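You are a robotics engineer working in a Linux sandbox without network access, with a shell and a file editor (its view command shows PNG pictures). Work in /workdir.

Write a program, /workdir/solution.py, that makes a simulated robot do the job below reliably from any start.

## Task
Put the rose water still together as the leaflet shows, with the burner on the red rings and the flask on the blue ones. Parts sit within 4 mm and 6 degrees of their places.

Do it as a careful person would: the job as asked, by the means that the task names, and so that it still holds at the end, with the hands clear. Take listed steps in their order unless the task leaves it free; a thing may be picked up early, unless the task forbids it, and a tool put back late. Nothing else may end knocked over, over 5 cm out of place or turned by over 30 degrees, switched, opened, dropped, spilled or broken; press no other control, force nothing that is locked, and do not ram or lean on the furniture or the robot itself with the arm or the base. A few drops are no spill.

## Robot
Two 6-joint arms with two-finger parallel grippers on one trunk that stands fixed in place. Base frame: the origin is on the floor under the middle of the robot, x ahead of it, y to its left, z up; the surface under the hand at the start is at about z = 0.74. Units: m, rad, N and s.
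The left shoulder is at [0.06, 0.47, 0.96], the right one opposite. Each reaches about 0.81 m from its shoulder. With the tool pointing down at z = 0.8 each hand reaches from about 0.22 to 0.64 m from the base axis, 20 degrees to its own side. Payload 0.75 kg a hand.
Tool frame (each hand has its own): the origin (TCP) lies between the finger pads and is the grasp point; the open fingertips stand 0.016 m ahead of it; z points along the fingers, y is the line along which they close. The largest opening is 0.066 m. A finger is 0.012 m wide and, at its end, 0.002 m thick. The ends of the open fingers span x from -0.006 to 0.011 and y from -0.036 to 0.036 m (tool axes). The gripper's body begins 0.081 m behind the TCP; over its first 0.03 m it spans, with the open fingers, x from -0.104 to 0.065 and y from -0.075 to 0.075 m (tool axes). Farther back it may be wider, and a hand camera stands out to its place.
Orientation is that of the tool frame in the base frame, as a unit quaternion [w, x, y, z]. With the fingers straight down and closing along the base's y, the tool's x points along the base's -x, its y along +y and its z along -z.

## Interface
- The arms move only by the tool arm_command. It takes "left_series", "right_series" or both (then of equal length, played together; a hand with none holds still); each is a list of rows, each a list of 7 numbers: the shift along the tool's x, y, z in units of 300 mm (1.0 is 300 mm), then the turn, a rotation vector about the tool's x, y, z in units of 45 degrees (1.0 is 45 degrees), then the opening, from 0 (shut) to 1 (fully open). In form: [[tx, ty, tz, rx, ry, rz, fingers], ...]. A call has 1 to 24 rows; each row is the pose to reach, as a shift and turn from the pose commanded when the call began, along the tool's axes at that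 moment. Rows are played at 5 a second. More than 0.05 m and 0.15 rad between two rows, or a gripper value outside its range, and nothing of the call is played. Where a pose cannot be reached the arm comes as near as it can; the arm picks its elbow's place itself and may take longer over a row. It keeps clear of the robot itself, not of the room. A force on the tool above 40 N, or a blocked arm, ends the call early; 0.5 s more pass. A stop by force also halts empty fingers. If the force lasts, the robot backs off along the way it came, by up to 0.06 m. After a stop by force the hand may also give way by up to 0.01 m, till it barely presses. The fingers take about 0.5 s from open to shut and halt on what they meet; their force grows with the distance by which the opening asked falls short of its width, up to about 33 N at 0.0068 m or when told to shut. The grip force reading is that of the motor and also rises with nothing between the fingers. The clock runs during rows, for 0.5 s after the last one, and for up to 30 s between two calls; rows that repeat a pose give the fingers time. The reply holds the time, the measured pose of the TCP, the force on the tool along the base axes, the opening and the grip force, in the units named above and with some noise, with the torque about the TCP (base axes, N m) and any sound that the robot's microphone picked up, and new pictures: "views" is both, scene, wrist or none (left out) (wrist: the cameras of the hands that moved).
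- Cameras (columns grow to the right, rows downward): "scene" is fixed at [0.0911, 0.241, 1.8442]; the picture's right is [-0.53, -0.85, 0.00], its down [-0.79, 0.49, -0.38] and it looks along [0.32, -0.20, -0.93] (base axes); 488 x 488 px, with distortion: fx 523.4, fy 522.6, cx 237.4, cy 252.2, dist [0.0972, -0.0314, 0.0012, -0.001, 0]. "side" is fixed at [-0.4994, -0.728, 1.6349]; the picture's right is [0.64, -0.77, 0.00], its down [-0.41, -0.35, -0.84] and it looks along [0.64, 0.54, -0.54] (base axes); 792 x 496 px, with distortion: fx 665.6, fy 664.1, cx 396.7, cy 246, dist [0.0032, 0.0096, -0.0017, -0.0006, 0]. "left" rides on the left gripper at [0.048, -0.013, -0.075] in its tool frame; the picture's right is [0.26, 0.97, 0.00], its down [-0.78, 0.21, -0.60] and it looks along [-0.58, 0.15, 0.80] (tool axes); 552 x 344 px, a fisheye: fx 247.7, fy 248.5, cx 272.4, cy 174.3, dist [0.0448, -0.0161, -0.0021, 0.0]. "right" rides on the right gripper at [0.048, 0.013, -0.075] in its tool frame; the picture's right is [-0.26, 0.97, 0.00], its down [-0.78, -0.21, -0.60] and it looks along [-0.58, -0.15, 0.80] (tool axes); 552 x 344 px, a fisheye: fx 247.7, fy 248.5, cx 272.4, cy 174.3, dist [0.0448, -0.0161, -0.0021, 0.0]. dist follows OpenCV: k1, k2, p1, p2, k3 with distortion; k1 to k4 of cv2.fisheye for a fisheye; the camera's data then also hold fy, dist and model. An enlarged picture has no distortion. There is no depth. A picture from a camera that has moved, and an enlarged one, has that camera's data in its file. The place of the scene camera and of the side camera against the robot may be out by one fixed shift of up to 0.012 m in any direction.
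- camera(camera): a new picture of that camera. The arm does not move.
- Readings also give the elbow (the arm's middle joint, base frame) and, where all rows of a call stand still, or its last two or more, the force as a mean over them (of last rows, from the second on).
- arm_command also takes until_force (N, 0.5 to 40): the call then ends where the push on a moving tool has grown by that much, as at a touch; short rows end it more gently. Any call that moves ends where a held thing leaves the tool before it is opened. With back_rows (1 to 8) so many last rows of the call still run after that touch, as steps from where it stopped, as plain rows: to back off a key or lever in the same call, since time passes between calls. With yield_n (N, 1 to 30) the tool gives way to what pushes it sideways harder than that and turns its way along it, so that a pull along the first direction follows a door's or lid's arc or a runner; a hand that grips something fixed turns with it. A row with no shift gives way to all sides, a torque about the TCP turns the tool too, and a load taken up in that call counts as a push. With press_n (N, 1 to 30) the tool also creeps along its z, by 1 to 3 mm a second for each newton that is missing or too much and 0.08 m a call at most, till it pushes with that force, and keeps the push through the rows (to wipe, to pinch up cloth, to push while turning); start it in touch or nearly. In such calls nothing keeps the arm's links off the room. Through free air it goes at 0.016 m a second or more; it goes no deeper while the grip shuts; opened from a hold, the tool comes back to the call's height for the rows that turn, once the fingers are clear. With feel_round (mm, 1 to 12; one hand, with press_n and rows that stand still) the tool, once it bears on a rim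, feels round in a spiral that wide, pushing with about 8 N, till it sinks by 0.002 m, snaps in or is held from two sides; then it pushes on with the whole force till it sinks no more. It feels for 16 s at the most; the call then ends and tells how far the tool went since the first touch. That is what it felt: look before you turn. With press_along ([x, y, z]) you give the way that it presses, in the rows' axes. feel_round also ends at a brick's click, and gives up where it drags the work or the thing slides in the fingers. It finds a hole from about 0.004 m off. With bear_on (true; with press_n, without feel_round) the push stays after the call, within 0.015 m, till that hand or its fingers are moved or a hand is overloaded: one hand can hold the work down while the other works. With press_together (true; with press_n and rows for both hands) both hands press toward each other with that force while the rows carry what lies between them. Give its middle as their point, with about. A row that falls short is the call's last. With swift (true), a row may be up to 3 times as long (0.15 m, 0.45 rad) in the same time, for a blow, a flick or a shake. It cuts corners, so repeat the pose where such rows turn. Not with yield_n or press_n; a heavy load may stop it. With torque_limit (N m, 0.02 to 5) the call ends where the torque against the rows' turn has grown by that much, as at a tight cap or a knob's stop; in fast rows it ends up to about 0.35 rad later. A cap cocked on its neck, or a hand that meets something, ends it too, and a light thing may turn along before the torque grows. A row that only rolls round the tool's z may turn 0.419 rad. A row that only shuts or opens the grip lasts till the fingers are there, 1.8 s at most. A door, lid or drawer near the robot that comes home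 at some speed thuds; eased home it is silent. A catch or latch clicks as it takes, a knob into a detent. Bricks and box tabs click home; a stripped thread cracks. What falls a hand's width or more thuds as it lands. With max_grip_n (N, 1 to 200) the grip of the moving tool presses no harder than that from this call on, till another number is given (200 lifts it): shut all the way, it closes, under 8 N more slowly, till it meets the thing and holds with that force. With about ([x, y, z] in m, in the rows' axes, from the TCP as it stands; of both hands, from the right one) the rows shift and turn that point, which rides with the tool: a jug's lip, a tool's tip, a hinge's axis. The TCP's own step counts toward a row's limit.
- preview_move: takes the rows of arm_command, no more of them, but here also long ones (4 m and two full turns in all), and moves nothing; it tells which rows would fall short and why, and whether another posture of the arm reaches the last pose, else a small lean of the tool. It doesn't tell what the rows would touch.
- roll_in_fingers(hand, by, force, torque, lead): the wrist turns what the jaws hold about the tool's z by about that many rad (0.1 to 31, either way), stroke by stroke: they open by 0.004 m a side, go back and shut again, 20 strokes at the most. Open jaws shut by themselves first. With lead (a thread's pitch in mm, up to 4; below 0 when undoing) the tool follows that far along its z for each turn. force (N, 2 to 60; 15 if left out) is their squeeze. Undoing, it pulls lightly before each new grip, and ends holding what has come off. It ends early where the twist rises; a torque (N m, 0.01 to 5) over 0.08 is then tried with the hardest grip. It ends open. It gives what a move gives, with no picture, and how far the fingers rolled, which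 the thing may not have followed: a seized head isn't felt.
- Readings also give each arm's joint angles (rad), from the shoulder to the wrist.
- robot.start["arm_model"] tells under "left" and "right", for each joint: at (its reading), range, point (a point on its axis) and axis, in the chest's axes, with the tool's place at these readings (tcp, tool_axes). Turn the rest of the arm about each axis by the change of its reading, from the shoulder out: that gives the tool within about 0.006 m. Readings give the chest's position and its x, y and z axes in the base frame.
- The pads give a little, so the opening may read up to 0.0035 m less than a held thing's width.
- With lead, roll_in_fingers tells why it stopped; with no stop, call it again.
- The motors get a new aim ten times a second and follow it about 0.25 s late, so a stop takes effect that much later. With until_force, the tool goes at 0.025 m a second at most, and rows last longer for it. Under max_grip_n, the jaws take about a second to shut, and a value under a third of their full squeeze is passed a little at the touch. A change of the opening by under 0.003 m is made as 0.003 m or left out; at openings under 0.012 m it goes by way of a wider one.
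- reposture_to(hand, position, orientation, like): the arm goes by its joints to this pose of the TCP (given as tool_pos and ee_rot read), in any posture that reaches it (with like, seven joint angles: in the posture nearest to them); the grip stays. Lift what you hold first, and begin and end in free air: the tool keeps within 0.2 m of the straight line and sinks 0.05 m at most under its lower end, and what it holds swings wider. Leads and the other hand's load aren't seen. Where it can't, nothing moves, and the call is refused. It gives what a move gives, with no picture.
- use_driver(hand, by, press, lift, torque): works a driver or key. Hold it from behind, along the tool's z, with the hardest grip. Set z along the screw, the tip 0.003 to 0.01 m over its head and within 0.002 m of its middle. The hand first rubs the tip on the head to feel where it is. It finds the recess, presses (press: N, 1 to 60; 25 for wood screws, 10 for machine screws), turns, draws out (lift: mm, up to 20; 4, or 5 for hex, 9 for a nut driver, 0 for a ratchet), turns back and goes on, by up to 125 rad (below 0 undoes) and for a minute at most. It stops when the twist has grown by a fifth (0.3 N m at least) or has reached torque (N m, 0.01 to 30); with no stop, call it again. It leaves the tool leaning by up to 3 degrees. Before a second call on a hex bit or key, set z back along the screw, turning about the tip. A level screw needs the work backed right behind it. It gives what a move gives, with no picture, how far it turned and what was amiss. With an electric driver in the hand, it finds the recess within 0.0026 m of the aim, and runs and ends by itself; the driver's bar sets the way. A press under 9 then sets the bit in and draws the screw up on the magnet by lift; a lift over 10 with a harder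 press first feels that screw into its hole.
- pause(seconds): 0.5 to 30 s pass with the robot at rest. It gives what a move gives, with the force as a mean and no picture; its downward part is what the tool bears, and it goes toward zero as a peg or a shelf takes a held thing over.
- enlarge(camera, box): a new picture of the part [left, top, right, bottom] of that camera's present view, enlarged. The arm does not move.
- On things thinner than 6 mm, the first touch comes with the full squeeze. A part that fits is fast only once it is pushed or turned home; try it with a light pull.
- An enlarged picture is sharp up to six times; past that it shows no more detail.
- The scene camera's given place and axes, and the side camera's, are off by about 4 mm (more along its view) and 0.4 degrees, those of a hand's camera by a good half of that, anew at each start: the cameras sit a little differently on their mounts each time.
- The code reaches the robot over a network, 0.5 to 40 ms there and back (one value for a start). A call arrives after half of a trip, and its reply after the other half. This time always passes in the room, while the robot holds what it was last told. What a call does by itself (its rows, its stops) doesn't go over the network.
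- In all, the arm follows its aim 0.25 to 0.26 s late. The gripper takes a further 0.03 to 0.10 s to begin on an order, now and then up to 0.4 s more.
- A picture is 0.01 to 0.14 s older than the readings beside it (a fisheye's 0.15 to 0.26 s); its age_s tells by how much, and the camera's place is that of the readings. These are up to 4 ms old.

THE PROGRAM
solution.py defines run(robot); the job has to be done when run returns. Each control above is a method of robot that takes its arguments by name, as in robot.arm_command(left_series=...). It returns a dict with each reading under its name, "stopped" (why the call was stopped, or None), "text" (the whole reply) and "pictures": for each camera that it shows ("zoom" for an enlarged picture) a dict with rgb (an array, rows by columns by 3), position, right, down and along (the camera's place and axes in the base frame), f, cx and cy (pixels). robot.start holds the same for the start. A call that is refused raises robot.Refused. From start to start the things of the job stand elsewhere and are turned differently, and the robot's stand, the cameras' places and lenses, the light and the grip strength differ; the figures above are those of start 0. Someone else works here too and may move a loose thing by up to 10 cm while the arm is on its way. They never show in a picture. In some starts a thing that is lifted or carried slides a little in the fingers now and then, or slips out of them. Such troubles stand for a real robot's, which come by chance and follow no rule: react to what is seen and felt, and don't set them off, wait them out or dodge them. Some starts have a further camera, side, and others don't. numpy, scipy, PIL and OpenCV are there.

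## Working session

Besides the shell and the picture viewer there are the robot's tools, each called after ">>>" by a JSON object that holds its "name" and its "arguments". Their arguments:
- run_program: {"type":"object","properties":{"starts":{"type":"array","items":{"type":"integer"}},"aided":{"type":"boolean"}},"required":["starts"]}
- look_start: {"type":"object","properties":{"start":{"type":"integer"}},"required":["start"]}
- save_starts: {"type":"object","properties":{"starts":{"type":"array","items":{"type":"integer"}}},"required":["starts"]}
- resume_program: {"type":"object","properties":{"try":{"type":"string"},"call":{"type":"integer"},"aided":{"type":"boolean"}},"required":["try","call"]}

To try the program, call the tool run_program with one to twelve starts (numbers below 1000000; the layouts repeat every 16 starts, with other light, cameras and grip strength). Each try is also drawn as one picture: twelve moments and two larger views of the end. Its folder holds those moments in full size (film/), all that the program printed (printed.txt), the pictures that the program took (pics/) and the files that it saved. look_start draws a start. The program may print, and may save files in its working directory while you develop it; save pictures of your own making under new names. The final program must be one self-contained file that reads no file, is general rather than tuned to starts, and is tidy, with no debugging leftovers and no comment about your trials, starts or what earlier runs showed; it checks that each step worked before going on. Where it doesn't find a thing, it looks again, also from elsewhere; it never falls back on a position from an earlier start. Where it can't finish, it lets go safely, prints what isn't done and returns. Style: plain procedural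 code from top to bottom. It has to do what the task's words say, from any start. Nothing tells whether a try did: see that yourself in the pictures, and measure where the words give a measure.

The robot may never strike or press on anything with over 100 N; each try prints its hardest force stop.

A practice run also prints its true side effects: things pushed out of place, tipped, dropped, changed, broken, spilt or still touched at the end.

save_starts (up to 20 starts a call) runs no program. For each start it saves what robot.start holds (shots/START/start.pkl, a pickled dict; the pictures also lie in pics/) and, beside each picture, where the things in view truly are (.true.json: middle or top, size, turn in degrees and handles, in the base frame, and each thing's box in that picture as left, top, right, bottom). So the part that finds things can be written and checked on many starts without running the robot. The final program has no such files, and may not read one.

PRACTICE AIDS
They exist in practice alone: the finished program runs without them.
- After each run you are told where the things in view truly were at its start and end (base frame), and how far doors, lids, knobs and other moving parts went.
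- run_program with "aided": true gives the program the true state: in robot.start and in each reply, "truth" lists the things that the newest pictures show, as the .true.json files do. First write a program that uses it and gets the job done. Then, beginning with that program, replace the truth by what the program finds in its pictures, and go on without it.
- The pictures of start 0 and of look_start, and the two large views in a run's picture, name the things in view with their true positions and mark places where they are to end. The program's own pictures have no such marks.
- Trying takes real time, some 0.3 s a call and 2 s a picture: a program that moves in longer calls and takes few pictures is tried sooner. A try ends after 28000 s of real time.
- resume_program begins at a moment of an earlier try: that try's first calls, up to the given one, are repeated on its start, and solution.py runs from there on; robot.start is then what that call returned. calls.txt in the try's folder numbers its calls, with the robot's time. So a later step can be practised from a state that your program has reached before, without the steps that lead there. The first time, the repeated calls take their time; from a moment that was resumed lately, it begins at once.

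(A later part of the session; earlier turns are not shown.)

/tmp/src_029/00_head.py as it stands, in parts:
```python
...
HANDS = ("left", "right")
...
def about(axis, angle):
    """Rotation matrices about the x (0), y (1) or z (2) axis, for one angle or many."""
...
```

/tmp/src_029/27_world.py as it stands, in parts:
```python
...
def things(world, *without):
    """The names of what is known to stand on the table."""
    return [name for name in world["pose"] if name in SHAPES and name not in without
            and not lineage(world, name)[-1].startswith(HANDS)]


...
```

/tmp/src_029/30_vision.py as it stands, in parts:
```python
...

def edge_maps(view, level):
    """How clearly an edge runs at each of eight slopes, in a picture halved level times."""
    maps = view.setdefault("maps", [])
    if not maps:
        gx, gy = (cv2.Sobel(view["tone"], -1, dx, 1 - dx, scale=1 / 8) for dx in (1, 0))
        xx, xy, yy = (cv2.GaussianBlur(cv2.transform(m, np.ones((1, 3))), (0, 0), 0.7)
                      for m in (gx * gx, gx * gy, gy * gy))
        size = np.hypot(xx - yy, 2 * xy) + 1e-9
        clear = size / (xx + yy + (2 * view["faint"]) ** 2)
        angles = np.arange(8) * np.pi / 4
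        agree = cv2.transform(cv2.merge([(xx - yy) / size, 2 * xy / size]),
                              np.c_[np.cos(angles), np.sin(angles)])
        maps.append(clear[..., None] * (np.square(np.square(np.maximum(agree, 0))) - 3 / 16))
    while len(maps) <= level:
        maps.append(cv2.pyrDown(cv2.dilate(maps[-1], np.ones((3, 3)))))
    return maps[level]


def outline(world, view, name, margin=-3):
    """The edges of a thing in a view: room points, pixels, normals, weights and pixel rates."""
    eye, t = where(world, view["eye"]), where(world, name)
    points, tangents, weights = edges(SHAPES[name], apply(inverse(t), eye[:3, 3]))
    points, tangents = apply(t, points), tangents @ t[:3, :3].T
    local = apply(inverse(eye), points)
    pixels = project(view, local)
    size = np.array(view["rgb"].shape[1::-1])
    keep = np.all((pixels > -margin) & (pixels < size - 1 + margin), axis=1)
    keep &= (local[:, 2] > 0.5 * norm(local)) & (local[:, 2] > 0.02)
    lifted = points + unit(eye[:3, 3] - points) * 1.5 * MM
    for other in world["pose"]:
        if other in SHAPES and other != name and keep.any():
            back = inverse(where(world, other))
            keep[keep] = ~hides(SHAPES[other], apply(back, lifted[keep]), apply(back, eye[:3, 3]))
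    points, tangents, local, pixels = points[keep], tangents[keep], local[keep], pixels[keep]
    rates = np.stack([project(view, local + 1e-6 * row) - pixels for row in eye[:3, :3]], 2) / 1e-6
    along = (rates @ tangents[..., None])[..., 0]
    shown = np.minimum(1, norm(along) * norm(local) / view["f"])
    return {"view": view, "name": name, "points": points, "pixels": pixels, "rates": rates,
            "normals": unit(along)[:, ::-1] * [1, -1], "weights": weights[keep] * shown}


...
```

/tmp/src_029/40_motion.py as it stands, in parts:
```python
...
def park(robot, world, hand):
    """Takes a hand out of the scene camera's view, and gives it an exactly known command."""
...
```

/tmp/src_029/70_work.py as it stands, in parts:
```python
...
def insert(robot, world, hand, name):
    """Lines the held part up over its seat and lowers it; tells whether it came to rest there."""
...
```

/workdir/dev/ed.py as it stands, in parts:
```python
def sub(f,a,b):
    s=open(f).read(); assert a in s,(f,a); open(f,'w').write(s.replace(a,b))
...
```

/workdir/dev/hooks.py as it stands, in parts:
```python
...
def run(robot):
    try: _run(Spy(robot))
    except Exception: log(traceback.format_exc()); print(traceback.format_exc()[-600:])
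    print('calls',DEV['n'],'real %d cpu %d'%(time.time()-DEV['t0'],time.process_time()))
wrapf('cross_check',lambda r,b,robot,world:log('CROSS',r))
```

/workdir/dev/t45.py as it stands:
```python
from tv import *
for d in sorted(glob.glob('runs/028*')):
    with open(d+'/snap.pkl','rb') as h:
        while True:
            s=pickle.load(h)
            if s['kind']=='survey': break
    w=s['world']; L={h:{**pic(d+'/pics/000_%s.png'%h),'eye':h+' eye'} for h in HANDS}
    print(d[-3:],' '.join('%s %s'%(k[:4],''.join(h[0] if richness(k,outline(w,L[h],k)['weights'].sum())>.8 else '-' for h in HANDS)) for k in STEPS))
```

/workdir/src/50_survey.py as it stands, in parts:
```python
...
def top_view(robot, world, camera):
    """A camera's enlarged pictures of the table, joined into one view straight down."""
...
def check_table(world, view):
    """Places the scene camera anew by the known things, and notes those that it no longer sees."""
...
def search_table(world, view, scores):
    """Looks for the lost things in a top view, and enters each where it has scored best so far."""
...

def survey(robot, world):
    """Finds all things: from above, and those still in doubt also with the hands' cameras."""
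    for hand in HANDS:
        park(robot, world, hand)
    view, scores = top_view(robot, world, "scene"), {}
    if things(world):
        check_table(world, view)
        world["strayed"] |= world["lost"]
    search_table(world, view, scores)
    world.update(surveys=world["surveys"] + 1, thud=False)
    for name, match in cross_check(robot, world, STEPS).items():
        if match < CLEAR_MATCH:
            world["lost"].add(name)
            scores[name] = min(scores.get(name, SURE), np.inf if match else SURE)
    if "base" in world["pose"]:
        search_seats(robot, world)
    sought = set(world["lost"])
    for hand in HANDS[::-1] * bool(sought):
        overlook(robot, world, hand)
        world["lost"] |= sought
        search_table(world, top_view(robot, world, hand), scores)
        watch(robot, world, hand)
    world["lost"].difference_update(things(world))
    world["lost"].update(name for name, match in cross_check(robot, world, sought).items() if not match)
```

```bash
cd /workdir && cat src/10_solid.py src/15_dist.py src/20_tables.py src/21_shapes.py; awk '{print length}' solution.py | sort -n | awk '{a[NR]=$1} END{print a[NR], a[int(NR*.99)], a[int(NR*.95)], a[int(NR*.9)]}'; awk 'length>100' solution.py | wc -l;  awk 'length>110' solution.py | wc -l; wc solution.py
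```

```text
# ---------------------------------------------------------------- solids and their edges
# A cone row is: foot (3), axis (3), length, foot radius, head radius, weight (0 if it faces inward).
# A crease row is: point (3), tangent (3), the normals of its two faces (6), length, convex.

def lathe(profile, at=(0, 0, 0)):
    """A solid of revolution; the profile (radius, height) runs out, up, in and down."""
    points, at = np.array(profile, float) * MM, np.array(at) * MM
    steps = np.roll(points, -1, axis=0) - points
    normals = unit(np.c_[steps[:, 1], -steps[:, 0]])
    cones, creases = [], []
    for i, ((r, z), (dr, dz)) in enumerate(zip(points, steps)):
        if r > 0 or dr > 0:
            axis = UP if dz >= 0 else -UP
            cones.append([*(at + z * UP), *axis, max(abs(dz), 1e-5), r, r + dr, dz > 1e-4])
        if r > 0:
            count = int(16 + 1700 * r)
            angles = (np.arange(count) + 0.37 * i) * 2 * np.pi / count
            out = np.c_[np.cos(angles), np.sin(angles), np.zeros(count)]
            faces = [out * n[0] + UP * n[1] for n in (normals[i - 1], normals[i])]
            facts = [2 * np.pi * r / count, normals[i - 1] @ steps[i] < 0]
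            creases.append(np.hstack([at + r * out + z * UP, np.cross(UP, out), *faces,
                                      np.tile(facts, (count, 1))]))
    return {"cones": cones, "creases": creases, "lathes": [(at, points)]}


def tube(path, radius, weight=1):
    path, r = np.array(path, float) * MM, radius * MM
    cones = [[*a, *unit(b - a), norm(b - a), r, r, weight] for a, b in zip(path, path[1:])]
    return {"cones": cones, "rods": cones}


def block(corners, spacing=8):
    """The convex hull of some corners."""
    hull = ConvexHull(np.array(corners, float) * MM)
    creases = []
    for i, neighbours in enumerate(hull.neighbors):
        for k, j in enumerate(neighbours):
            first, second = hull.equations[[i, j], :3]
            if j > i and first @ second < 0.999:
                a, b = hull.points[np.delete(hull.simplices[i], k)]
                count = int(norm(b - a) / (spacing * MM)) + 1
                along = (np.arange(count)[:, None] + 0.5) / count
                facts = np.r_[unit(b - a), first, second, norm(b - a) / count, 1]
                creases.append(np.hstack([a + along * (b - a), np.tile(facts, (count, 1))]))
    return {"creases": creases, "blocks": [np.unique(hull.equations.round(7), axis=0)]}


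def box(xs, ys, zs):
    return block([(x, y, z) for x in xs for y in ys for z in zs])


def solid(*pieces):
    out = {key: [item for piece in pieces for item in piece.get(key, [])]
           for key in ("cones", "rods", "creases", "lathes", "blocks")}
    out["cones"], out["rods"] = (np.reshape(out[key], (-1, 10)) for key in ("cones", "rods"))
    out["creases"] = np.vstack(out["creases"] + [np.zeros((0, 14))])
    points = [out["creases"][:, :3]]
    for cone in out["cones"][out["cones"][:, 9] > 0]:
        angles = np.linspace(0, 2 * np.pi, int(6 + 700 * cone[7]), endpoint=False)
        ring = about(2, angles)[:, :, 0] @ swing(UP, cone[3:6]).T
        points += [cone[:3] + part * cone[6] * cone[3:6] + ring * np.interp(part, (0, 1), cone[7:9])
                   for part in np.linspace(0, 1, int(cone[6] / (9 * MM)) + 2)]
    points = np.vstack(points)
    out["hull"] = points[ConvexHull(points).vertices]
    out["skin"] = points[np.unique(np.round(points / (9 * MM)), axis=0, return_index=True)[1]]
    out["middle"] = (points.min(axis=0) + points.max(axis=0)) / 2
    out["radius"] = norm(points - out["middle"]).max()
    return out


def hides(shape, points, eye):
    """Which of the points the solid hides from the eye (all in the solid's frame)."""
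    hidden = np.zeros(len(points), bool)
    rays = eye - points
    along = np.clip(np.sum((shape["middle"] - points) * rays, axis=1) / norm(rays) ** 2, 0, 1)
    near = np.flatnonzero(norm(points + along[:, None] * rays - shape["middle"]) < shape["radius"])
    if not len(near):
        return hidden
    points, rays, cones = points[near], rays[near], shape["cones"]
    if len(cones):
        foot, axis, length = cones[:, :3], cones[:, 3:6], cones[:, 6]
        slope = (cones[:, 8] - cones[:, 7]) / length
        z, dz = points @ axis.T - np.sum(foot * axis, axis=1), rays @ axis.T
        r, dr = cones[:, 7] + slope * z, slope * dz
        a = np.sum(rays * rays, axis=1)[:, None] - dz * dz - dr * dr + 1e-18
        b = np.sum(points * rays, axis=1)[:, None] - rays @ foot.T - z * dz - r * dr
        c = (np.sum(points * points, axis=1)[:, None] - 2 * points @ foot.T
             + np.sum(foot * foot, axis=1) - z * z - r * r)
        i, j = np.nonzero(b * b > a * c)
        a, b, c, z, dz = (m[i, j] for m in (a, b, c, z, dz))
        for sign in (-1, 1):
            t = (sign * np.sqrt(b * b - a * c) - b) / a
            height = z + t * dz
            hidden[near[i[(t > 0) & (t < 1) & (height >= 0) & (height <= length[j])]]] = True
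    for planes in shape["blocks"]:
        rate = rays @ planes[:, :3].T + 1e-15
        t = -(points @ planes[:, :3].T + planes[:, 3]) / rate
        enters = np.where(rate < 0, t, 0).max(axis=1, initial=0)
        hidden[near] |= enters < np.where(rate > 0, t, 1).min(axis=1, initial=1)
    return hidden


def edges(shape, eye):
    """Points, tangents and weights of the solid's edges that an eye in its frame can see."""
    rows = shape["creases"]
    first, second = rows[:, 6:9], rows[:, 9:12]
    front = [np.sum(n * (eye - rows[:, :3]), axis=1) > 0 for n in (first, second)]
    sharpness = np.clip(1.6 * (0.85 - np.sum(first * second, axis=1)), 0, 0.6)
    weight = np.where(front[0] & front[1], sharpness, (front[0] != front[1]) * rows[:, 13])
    keep = (weight > 0.1) & (rows[:, 12] > 0)
    found = [(rows[keep, :3], rows[keep, 3:6], unit(first[keep] + second[keep]),
              weight[keep] * np.minimum(rows[keep, 12], 3 * MM))]

    cones = shape["cones"][shape["cones"][:, 9] > 0]
    foot, axis, length, radius = cones[:, :3], cones[:, 3:6], cones[:, 6:7], cones[:, 7:8]
    flare = cones[:, 8:9] - radius
    height = np.sum((eye - foot) * axis, axis=1, keepdims=True)
    toward = eye - foot - height * axis
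    cosine = (radius + height * flare / length) / np.maximum(norm(toward), 1e-9)[:, None]
    slant = np.hypot(length, flare)[:, 0]
    counts = np.ceil(slant / (2.5 * MM)).astype(int) * (np.abs(cosine[:, 0]) < 1)
    i = np.repeat(np.arange(len(cones)), counts)
    part = ((np.arange(len(i)) - (np.cumsum(counts) - counts)[i] + 0.5) / counts[i])[:, None]
    toward = unit(toward[i])
    across = np.cross(axis[i], toward) * np.sqrt(1 - cosine[i] ** 2)
    for out in (toward * cosine[i] + across, toward * cosine[i] - across):
        line = axis[i] * length[i] + out * flare[i]
        found.append((foot[i] + out * radius[i] + part * line, unit(line),
                      unit(out * length[i] - axis[i] * flare[i]), cones[i, 9] * slant[i] / counts[i]))

    points, tangents, normals, weights = (np.concatenate(column) for column in zip(*found))
    seen = ~hides(shape, points + 0.12 * MM * normals, eye)
    return points[seen], tangents[seen], weights[seen] / (2.5 * MM)


def distance(shape, points):
    """How far the points (in the solid's frame) lie outside the solid."""
    out = np.ones(len(points))
    for at, profile in shape["lathes"]:
        r = norm(points[:, :2] - at[:2])[:, None] - profile[:, 0]
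        z = (points[:, 2] - at[2])[:, None] - profile[:, 1]
        dr, dz = (np.roll(profile, -1, axis=0) - profile).T
        part = np.clip((r * dr + z * dz) / (dr * dr + dz * dz), 0, 1)
        gap = np.sqrt(np.min((r - part * dr) ** 2 + (z - part * dz) ** 2, axis=1))
        inside = np.sum(((z < 0) != (z < dz)) & ((r * dz < z * dr) == (dz > 0)), axis=1) % 2
        out = np.minimum(out, np.where(inside, -gap, gap))
    rods = shape["rods"]
    if len(rods):
        along = points @ rods[:, 3:6].T - np.sum(rods[:, :3] * rods[:, 3:6], axis=1)
        square = (norm(points)[:, None] ** 2 - 2 * points @ rods[:, :3].T + norm(rods[:, :3]) ** 2
                  - along ** 2 + (along - np.clip(along, 0, rods[:, 6])) ** 2)
        out = np.minimum(out, np.min(np.sqrt(np.abs(square)) - rods[:, 7], axis=1))
    for planes in shape["blocks"]:
        out = np.minimum(out, np.max(points @ planes[:, :3].T + planes[:, 3], axis=1))
    return out


# ---------------------------------------------------------------- shapes (millimetres)

PROFILES = {
    "burner": [(0, 0), (22.1, 0), (23.8, 1.8), (23.8, 20.3), (23, 22), (9.9, 27.2), (9.9, 34.1),
               (7.5, 34.1), (7.2, 33.8), (7.2, 16.4), (0, 16.4)],
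    "wick": [(0, 0), (4.2, 0), (6, 1.5), (6, 12.1), (10, 12.1), (10, 14.8), (6.9, 14.8),
             (6.9, 23.8), (2.9, 23.8), (2.9, 29.3), (2, 31.2), (0, 31.2)],
    "stove": [(39.5, 0), (41.9, 0), (41.9, 65.7), (39.5, 65.7)],
    "boiler": [(0, 0), (33.6, 0), (37.2, 2.4), (37.2, 7.2), (43.7, 7.2), (49.5, 18.9),
               (50.2, 24.3), (46.4, 35.3), (42.1, 39.9), (27.9, 48.1), (27.9, 64.3), (26.6, 64.3),
               (25.7, 61.7), (25.7, 45.7), (44.6, 24.5), (33.7, 3.3), (0, 3.3)],
    "column": [(21.4, 0), (23, 0), (24.4, 1.5), (24.4, 9.3), (27.8, 9.3), (27.8, 52.9),
               (26.6, 52.9), (25.5, 50.4), (25.5, 12.2), (21.4, 12.2)],
    "basket": [(0, 0), (24.2, 0), (24.2, 28.1), (23.4, 28.1), (23.4, 22.2), (2.9, 22.2), (2.9, 43),
               (6.3, 43), (6.3, 52.4), (6, 53.5), (0, 53.5)],
    "dome": [(0, 0), (23, 0), (24.4, 1.5), (24.4, 9), (27.8, 9), (29.7, 16.7), (27.8, 25),
             (26.2, 27.9), (8.4, 43.9), (8.4, 57.8), (6.5, 57.8), (4.4, 54.2), (4.4, 42.2), (0, 42.2)],
    "flask": [(0, 0), (17.6, 0), (19.7, 1.3), (19.7, 30.8), (8.8, 39.3), (8.8, 50.2), (7.1, 50.2),
              (6.2, 49.1), (6.2, 35.2), (0, 35.2)],
    "funnel": [(3.3, 0), (4.8, 0), (4.8, 12.2), (9.2, 12.2), (9.2, 14.3), (19, 26), (19, 33.9),
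               (17.7, 33.9), (17.7, 26.6), (3.3, 13.1)],
    "tripod foot": [(37.5, 0), (43, 0), (43, 4.8), (37.5, 4.8)],
    "tripod": [(31, 82.3), (43, 82.3), (43, 89.9), (33, 89.9), (31, 88.1)],
    "bucket": [(4.7, 0), (27.9, 0), (27.9, 6.6), (36.8, 6.6), (36.8, 67), (37.7, 69.8),
               (37.7, 70.1), (35.2, 70.1), (35.2, 7.7), (7.4, 7.7), (4.7, 5.7)],
    "coil foot": [(0, 0), (2.3, 0), (3.7, 1.3), (3.7, 16.3), (12.5, 16.3), (12.5, 20.6),
                  (0, 20.6)],
    "coil": [(0, 79.7), (3.8, 79.7), (8, 83.1), (8, 102.2), (7.5, 102.2), (4.7, 98.9), (4.7, 86.9),
             (0, 86.9)],
    "thermometer": [(0, 0), (1.1, 0), (2.4, 1.7), (2.4, 16.4), (14.7, 16.4), (14.7, 27.9),
                    (0, 27.9)],
    "pipe": [(0, 36.9), (4.4, 36.9), (4.4, 46.2), (7.3, 46.2), (7.3, 49.7), (6.7, 49.7),
             (6.7, 85.9), (4.5, 85.9), (2.9, 82.2), (2.9, 68.7), (0, 68.7)],
    "pipe foot": [(0, 0), (4.2, 0), (4.2, 8.7), (7.3, 8.7), (7.3, 12.3), (0, 12.3)],
    "red inner": [(25.7, 16), (27.7, 16), (27.7, 21), (25.7, 21)],
    "red outer": [(42.9, 16), (46.7, 16), (46.7, 21), (42.9, 21)],
    "blue inner": [(21.8, 16), (23.9, 16), (23.9, 20.6), (21.8, 20.6)],
    "blue outer": [(44.9, 16), (47.3, 16), (47.3, 21.3), (44.9, 21.3)],
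}
# The coil's tube: (radius, angle in degrees, height) of its corners.
WINDING = [(0, 0, 23), (16, -28, 23.8), *np.linspace((27.9, 0, 26.3), (27.9, 1800, 71.2), 101),
           (16, 28, 74.3), (0, 0, 78.8)]
# The pipe's bent tube: (x, z) of its corners.
NECK = [(-67.2, 56.5), (-21.5, 76), (54, 57), (63.7, 48.6), (67.1, 38.6), (67.1, 12)]
# Where the red and the blue rings lie along the base.
RED, BLUE = -67, 67
# The boards' wooden sockets: x, y, bore, radius, height.
SOCKETS = {
    "boiler board": [(15.4, -112.4, 6.4, 10.9, 23.6)],
    "cooler board": [(-26.4, -101.3, 6.7, 10.5, 25), (57, -101.7, 2.9, 8.9, 25.5),
                     (9.7, -6.3, 4.7, 13, 28.7), (-110.6, 111.3, 5.6, 8.8, 63.5),
                     (22.8, 111, 4.9, 8.8, 25.6)],
}
# A finger's blade, as slices (z, least x, most x, inner y, outer y) in the tool's axes.
BLADE = [(16, -1.9, 8.3, 0.1, 0.2), (-30, -17.2, 17.2, 3.8, 21.2)]


def turned(name, x=0):
    return lathe(PROFILES[name], (x, 0, 0))


def rounded(piece):
    """A block that takes up room but has no sharp edges to look for."""
    return {**piece, "creases": [rows * (np.arange(14) != 12) for rows in piece["creases"]]}


def finger(side):
    def part(slices):
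        return block([(x, side * y, z) for z, low, high, *ys in slices
                      for x in (low, high) for y in ys], 2)
    blade = part(BLADE)
    blade["creases"] = [rows[rows[:, 2] > -24 * MM] for rows in blade["creases"]]
    return solid(blade, rounded(part([BLADE[1], (-80, -39, 24, 8, 30)])),
                 rounded(part([(-42, 0, 24, 6, 27), (-50, 0, 28, 7, 28), (-80, 0, 28, 8, 30)])))


def shapes():
    out = {name: solid(turned(name)) for name in (
        "burner", "wick", "stove", "boiler", "column", "basket", "dome", "flask", "funnel",
        "bucket", "thermometer")}
    legs = about(2, np.array([90, 210, 330]) * DEG)[:, :2, 0] * 40.1
    out["tripod"] = solid(turned("tripod"), turned("tripod foot"),
                          *[tube([(x, y, 4), (x, y, 84)], 2.4) for x, y in legs])
    winding = [(r * np.cos(a * DEG), r * np.sin(a * DEG), z) for r, a, z in WINDING]
    out["coil"] = solid(turned("coil"), turned("coil foot"), tube(winding, 3.15, 0.3))
    out["pipe"] = solid(turned("pipe", RED), turned("pipe foot", BLUE),
                        tube([(x, 0, z) for x, z in NECK], 4.8))
    out["base"] = solid(rounded(box((-131, 126), (-62, 62), (0, 16))),
                        turned("red inner", RED), turned("red outer", RED),
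                        turned("blue inner", BLUE), turned("blue outer", BLUE))
    for name, sockets in SOCKETS.items():
        out[name] = solid(rounded(box((-140, 140), (-150, 150), (0, 9.5))),
                          box((-138, 138), (-148, 148), (8, 10)),
                          *[lathe([(bore, 10), (r, 10), (r, top), (bore, top)], (x, y, 0))
                            for x, y, bore, r, top in sockets])
    sheet = [(x, y + back, z) for x in (-210, 210) for y, z in ((-96, 0), (42, 263)) for back in (0, 2)]
    out["leaflet"] = solid(block(sheet), rounded(block(
        [(x, y, z) for x in (-205, 205) for y, z in ((-90, 0), (96, 0), (44, 250))])))
    for hand in HANDS:
        out[hand] = solid(box((-38, 28), (-75, 75), (-105, -80)), box((-35, 35), (-40, 40), (-235, -105)),
                          box((-117, -38), (-24, 24), (-140, -92)))
        out[f"{hand} link 1"] = solid(box((-30, 85), (-45, 45), (0, 330)))
        out[f"{hand} link 2"] = solid(box((-28, 28), (-42, 42), (0, 320)))
        out.update({f"{hand} finger {side}": finger(side) for side in (-1, 1)})
    return out


SHAPES = shapes()


117 106 97 92
67
8
  2261  14702 110904 solution.py
```

```bash
for i in $(seq 57); do pgrep -f dev/t15.py >/dev/null || break; sleep 10; done; cat /tmp/t15.out; ps -eo rss,cmd | grep t15 | head -3
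```

```text
(no output)
```

```bash
for i in $(seq 57); do pgrep -f dev/t15.py >/dev/null || break; sleep 10; done; cat /tmp/t15.out
```

```text
99/ edge 0.280 off [-2. 12.  0.] t50
100 edge 0.236 off [ 2. 14.  0.] | thermometer 1.08 e[1. 0. 1.] tilt 12/0 y-163 t49
101 edge 0.246 off [11.  7.  0.] | tripod 0.90 e[-1.  0.  0.] tilt 1/0 y7 | thermometer 0.87 e[-1.  0.  1.] tilt 11/0 y167 t48
103 edge 0.225 off [-10. -13.   0.] | boiler 0.67 e[-2. -7.  6.] tilt 4/0 y128 | thermometer 1.09 e[-0.  2.  1.] tilt 8/0 y109 t49
105 edge 0.233 off [-1. 10.  0.] t54
106 edge 0.326 off [-5. -2.  0.] | funnel 0.73 e[0. 1. 0.] tilt 14/0 y82 | thermometer 0.74 e[ 1.  4. 11.] tilt 14/21 y-167 t50
108 edge 0.287 off [ 8. -9.  0.] | tripod 0.98 e[-2.  1. -0.] tilt 0/0 y8 | thermometer 0.81 e[ 1. -1.  1.] tilt 21/0 y-14 t47
109 edge 0.329 off [-4. -2.  0.] | bucket 0.65 e[ 0. -3.  4.] tilt 8/0 y70 | thermometer 0.89 e[-3. -1.  1.] tilt 10/0 y-168 t45
14/ edge 0.242 off [10. -8.  0.] | pipe 0.82 e[-1. -3. -7.] tilt 2/0 y-0 | thermometer 0.90 e[-3. -2.  1.] tilt 14/0 y-92 t50
96/ edge 0.230 off [-4.  9.  0.] | pipe 0.92 e[-0. -3. -9.] tilt 4/0 y-0 | thermometer 0.80 e[-3. -2. -8.] tilt 19/0 y22 t47
97/ edge 0.231 off [-3. -3.  0.] | thermometer 0.94 e[2. 1. 1.] tilt 10/0 y-14 t49
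98/ edge 0.247 off [13. -8.  0.] | funnel 0.81 e[0. 1. 1.] tilt 9/0 y17 t47
117 edge 0.235 off [-0. -6.  0.] | funnel 0.67 e[-2.  4.  1.] tilt 15/7 y8 | thermometer 0.51 e[181. 250.   7.] tilt 9/0 y179 | wick 0.73 e[-0. -5.  6.] tilt 89/70 y-172 t47
122 edge 0.339 off [ 9. -4.  0.] | funnel 0.67 e[ 1. -0.  1.] tilt 20/0 y72 | thermometer 0.78 e[1. 1. 9.] tilt 16/21 y0 t47
129 edge 0.235 off [2. 6. 0.] | funnel 0.79 e[1. 1. 2.] tilt 18/0 y-179 | thermometer 0.50 e[2. 0. 1.] tilt 21/0 y105 t46
130 edge 0.230 off [-4.  2.  1.] | thermometer 1.02 e[1. 0. 1.] tilt 12/0 y15 t46
131 edge 0.276 off [  1. -10.   0.] | pipe 0.84 e[ 3. -6. -5.] tilt 1/0 y-0 | thermometer 0.81 e[ 5. -8. -0.] tilt 91/90 y-178 t49
132 edge 0.238 off [ 3. -3.  0.] | coil 0.75 e[ 0.  7. -0.] tilt 1/0 y-67 | wick 0.85 e[ 0. -8.  9.] tilt 1/0 y-35 t49
133 edge 0.233 off [ -1. -12.   0.] | thermometer 0.68 e[-2.  1.  2.] tilt 21/0 y64 | wick 0.77 e[-3. -5.  7.] tilt 83/70 y173 t45
137 edge 0.254 off [24.  9.  0.] | flask 0.87 e[-1. -1. -1.] tilt 83/90 y30 | thermometer 0.84 e[ 3. -1.  1.] tilt 20/0 y57 t47
138 edge 0.332 off [1. 3. 0.] | thermometer 0.57 e[366. 172.   1.] tilt 100/21 y-44 t47
141 edge 0.328 off [-6.  3.  0.] t50
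128 edge 0.232 off [-2.  4.  0.] | funnel 0.76 e[0. 0. 1.] tilt 8/0 y-96 | thermometer 0.53 e[187. 723.   2.] tilt 51/0 y-166 | wick 0.48 e[-190. -729.   -9.] tilt 11/0 y-158 t48
130 edge 0.230 off [-4.  2.  0.] | basket 0.80 e[-0.  1.  5.] tilt 12/0 y-109 | thermometer 1.02 e[2. 0. 1.] tilt 12/0 y15 t46
134 edge 0.232 off [-4.  2.  0.] | funnel 0.87 e[1. 1. 1.] tilt 8/0 y163 t46
135 edge 0.227 off [-4.  3.  0.] t46
136 edge 0.224 off [-5. -1.  0.] | pipe 0.78 e[ 6. -1. -6.] tilt 1/0 y-0 | thermometer 0.86 e[ 4. -3.  1.] tilt 19/0 y-120 t48
139 edge 0.238 off [3. 1. 0.] | burner 0.77 e[-2. -0.  2.] tilt 9/0 y179 | thermometer 0.70 e[ 1. -1.  1.] tilt 20/0 y-155 t45
140 edge 0.275 off [-8. -6.  0.] | thermometer 1.01 e[-2. -0.  1.] tilt 10/0 y135 t46
142 edge 0.225 off [-6.  2.  0.] | funnel 0.81 e[ 1. -1.  1.] tilt 8/0 y119 t45
143 edge 0.278 off [-6.  4.  0.] | funnel 0.83 e[1. 1. 1.] tilt 8/0 y-60 t46
145 edge 0.230 off [-3. -7.  0.] t44
148 edge 0.243 off [ 8. -6.  0.] | burner 0.70 e[ 0. -2.  2.] tilt 10/0 y-149 t45
boiler board 0.44/0.59 (2nd 0.46, gap 0.10); cooler board 0.40/0.50 (2nd 0.25, gap 0.19); leaflet 0.23/0.46 (2nd 0.34, gap 0.02); base 0.49/0.63 (2nd 0.00, gap 0.49); stove 0.69/0.97 (2nd 0.94, gap 0.12); tripod 0.81/0.99 (2nd 0.70, gap 0.26); boiler 0.66/0.80 (2nd 0.54, gap 0.14); bucket 0.65/0.78 (2nd 0.52, gap 0.20); dome 0.85/0.99 (2nd 0.78, gap 0.14); pipe 0.62/0.82 (2nd 0.89, gap 0.02); coil 0.65/0.76 (2nd 0.69, gap 0.03); column 0.72/0.87 (2nd 0.67, gap 0.25); burner 0.70/0.89 (2nd 0.78, gap 0.09); basket 0.76/0.83 (2nd 0.61, gap 0.18); flask 0.75/0.87 (2nd 0.83, gap 0.14); funnel 0.67/0.80 (2nd 0.74, gap 0.03); thermometer 0.50/0.86 (2nd 0.77, gap 0.01); wick 0.48/0.88 (2nd 0.69, gap 0.09); 
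```

```bash
cd /workdir/src && python - <<'EOF'
import sys; sys.path.insert(0,'../dev')
from ed import *
f='30_vision.py'
s=open(f).read()
a=s.index('def edge_maps'); b=s.index('def outline(')
s=s[:a]+'''def slant_of(view):
    """For each pixel, how clearly it lies on an edge, and the cosine and sine of twice its slope."""
    gx, gy = (cv2.Sobel(view["tone"], -1, dx, 1 - dx, scale=1 / 8) for dx in (1, 0))
    xx, xy, yy = (cv2.GaussianBlur(cv2.transform(a * b, np.ones((1, 3))), (0, 0), 0.7)
                  for a, b in ((gx, gx), (gx, gy), (gy, gy)))
    size = np.hypot(xx - yy, 2 * xy) + 1e-9
    return size / (xx + yy + (2 * view["faint"]) ** 2), cv2.merge([(xx - yy) / size, 2 * xy / size])


def edge_maps(view, level):
    """How clearly an edge runs at each of eight slopes, in a picture halved level times."""
    maps = view.setdefault("maps", [])
    if not maps:
        clear, slants = slant_of(view)
        agree = cv2.pow(cv2.transform(slants, about(2, np.arange(8) * np.pi / 4)[:, :2, 0]).clip(0), 4)
        agree -= 3 / 16
        agree *= clear[..., None]
        maps.append(agree)
    while len(maps) <= level:
        maps.append(cv2.pyrDown(cv2.dilate(maps[-1], np.ones((3, 3)))))
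    return maps[level]


'''+s[b:]
open(f,'w').write(s)
f='50_survey.py'
sub(f,'''def survey(robot, world):
    """Finds all things: from above, and those still in doubt also with the hands' cameras."""
    for hand in HANDS:
        park(robot, world, hand)
    view, scores = top_view(robot, world, "scene"), {}
    if things(world):
        check_table(world, view)
        world["strayed"] |= world["lost"]
    search_table(world, view, scores)
    world.update(surveys=world["surveys"] + 1, thud=False)
''','''def search_from_above(robot, world):
    """Checks the known things and looks for the lost ones with the scene camera; gives their scores."""
    for hand in HANDS:
        park(robot, world, hand)
    view, scores = top_view(robot, world, "scene"), {}
    if things(world):
        check_table(world, view)
        world["strayed"] |= world["lost"]
    search_table(world, view, scores)
    world.update(surveys=world["surveys"] + 1, thud=False)
    return scores


def survey(robot, world):
    """Finds all things: from above, and those still in doubt also with the hands' cameras."""
    scores = search_from_above(robot, world)
''')
EOF
cd .. && sed -i "s/^wrapf('cross_check'.*/wrapf('cross_check',lambda r,b,robot,world,names:log('CROSS',' '.join('%s %.2f'%x for x in r.items())))\nwrapf('turn_to',lambda r,b,robot,world,h,n:log(' turn_to',h,n,out_of_sight(world,h,n)))/" dev/hooks.py && sed -i "s/    print('calls',DEV\['n'\],'real %d cpu %d'%(time.time()-DEV\['t0'\],time.process_time()))/    import resource; print('calls',DEV['n'],'real %d cpu %d'%(time.time()-DEV['t0'],time.process_time()),'rss',resource.getrusage(0).ru_maxrss\/\/1024)/" dev/hooks.py && tail -4 dev/hooks.py && python dev/t45.py | grep -E "maps|wick|del" && ./build.sh dev/hooks.py
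```

```text
    except Exception: log(traceback.format_exc()); print(traceback.format_exc()[-600:])
    import resource; print('calls',DEV['n'],'real %d cpu %d'%(time.time()-DEV['t0'],time.process_time()),'rss',resource.getrusage(0).ru_maxrss//1024)
wrapf('cross_check',lambda r,b,robot,world,names:log('CROSS',' '.join('%s %.2f'%x for x in r.items())))
wrapf('turn_to',lambda r,b,robot,world,h,n:log(' turn_to',h,n,out_of_sight(world,h,n)))
maps 197 peak 344
wick 4674 255 peak 344
del 196 peak 344
```

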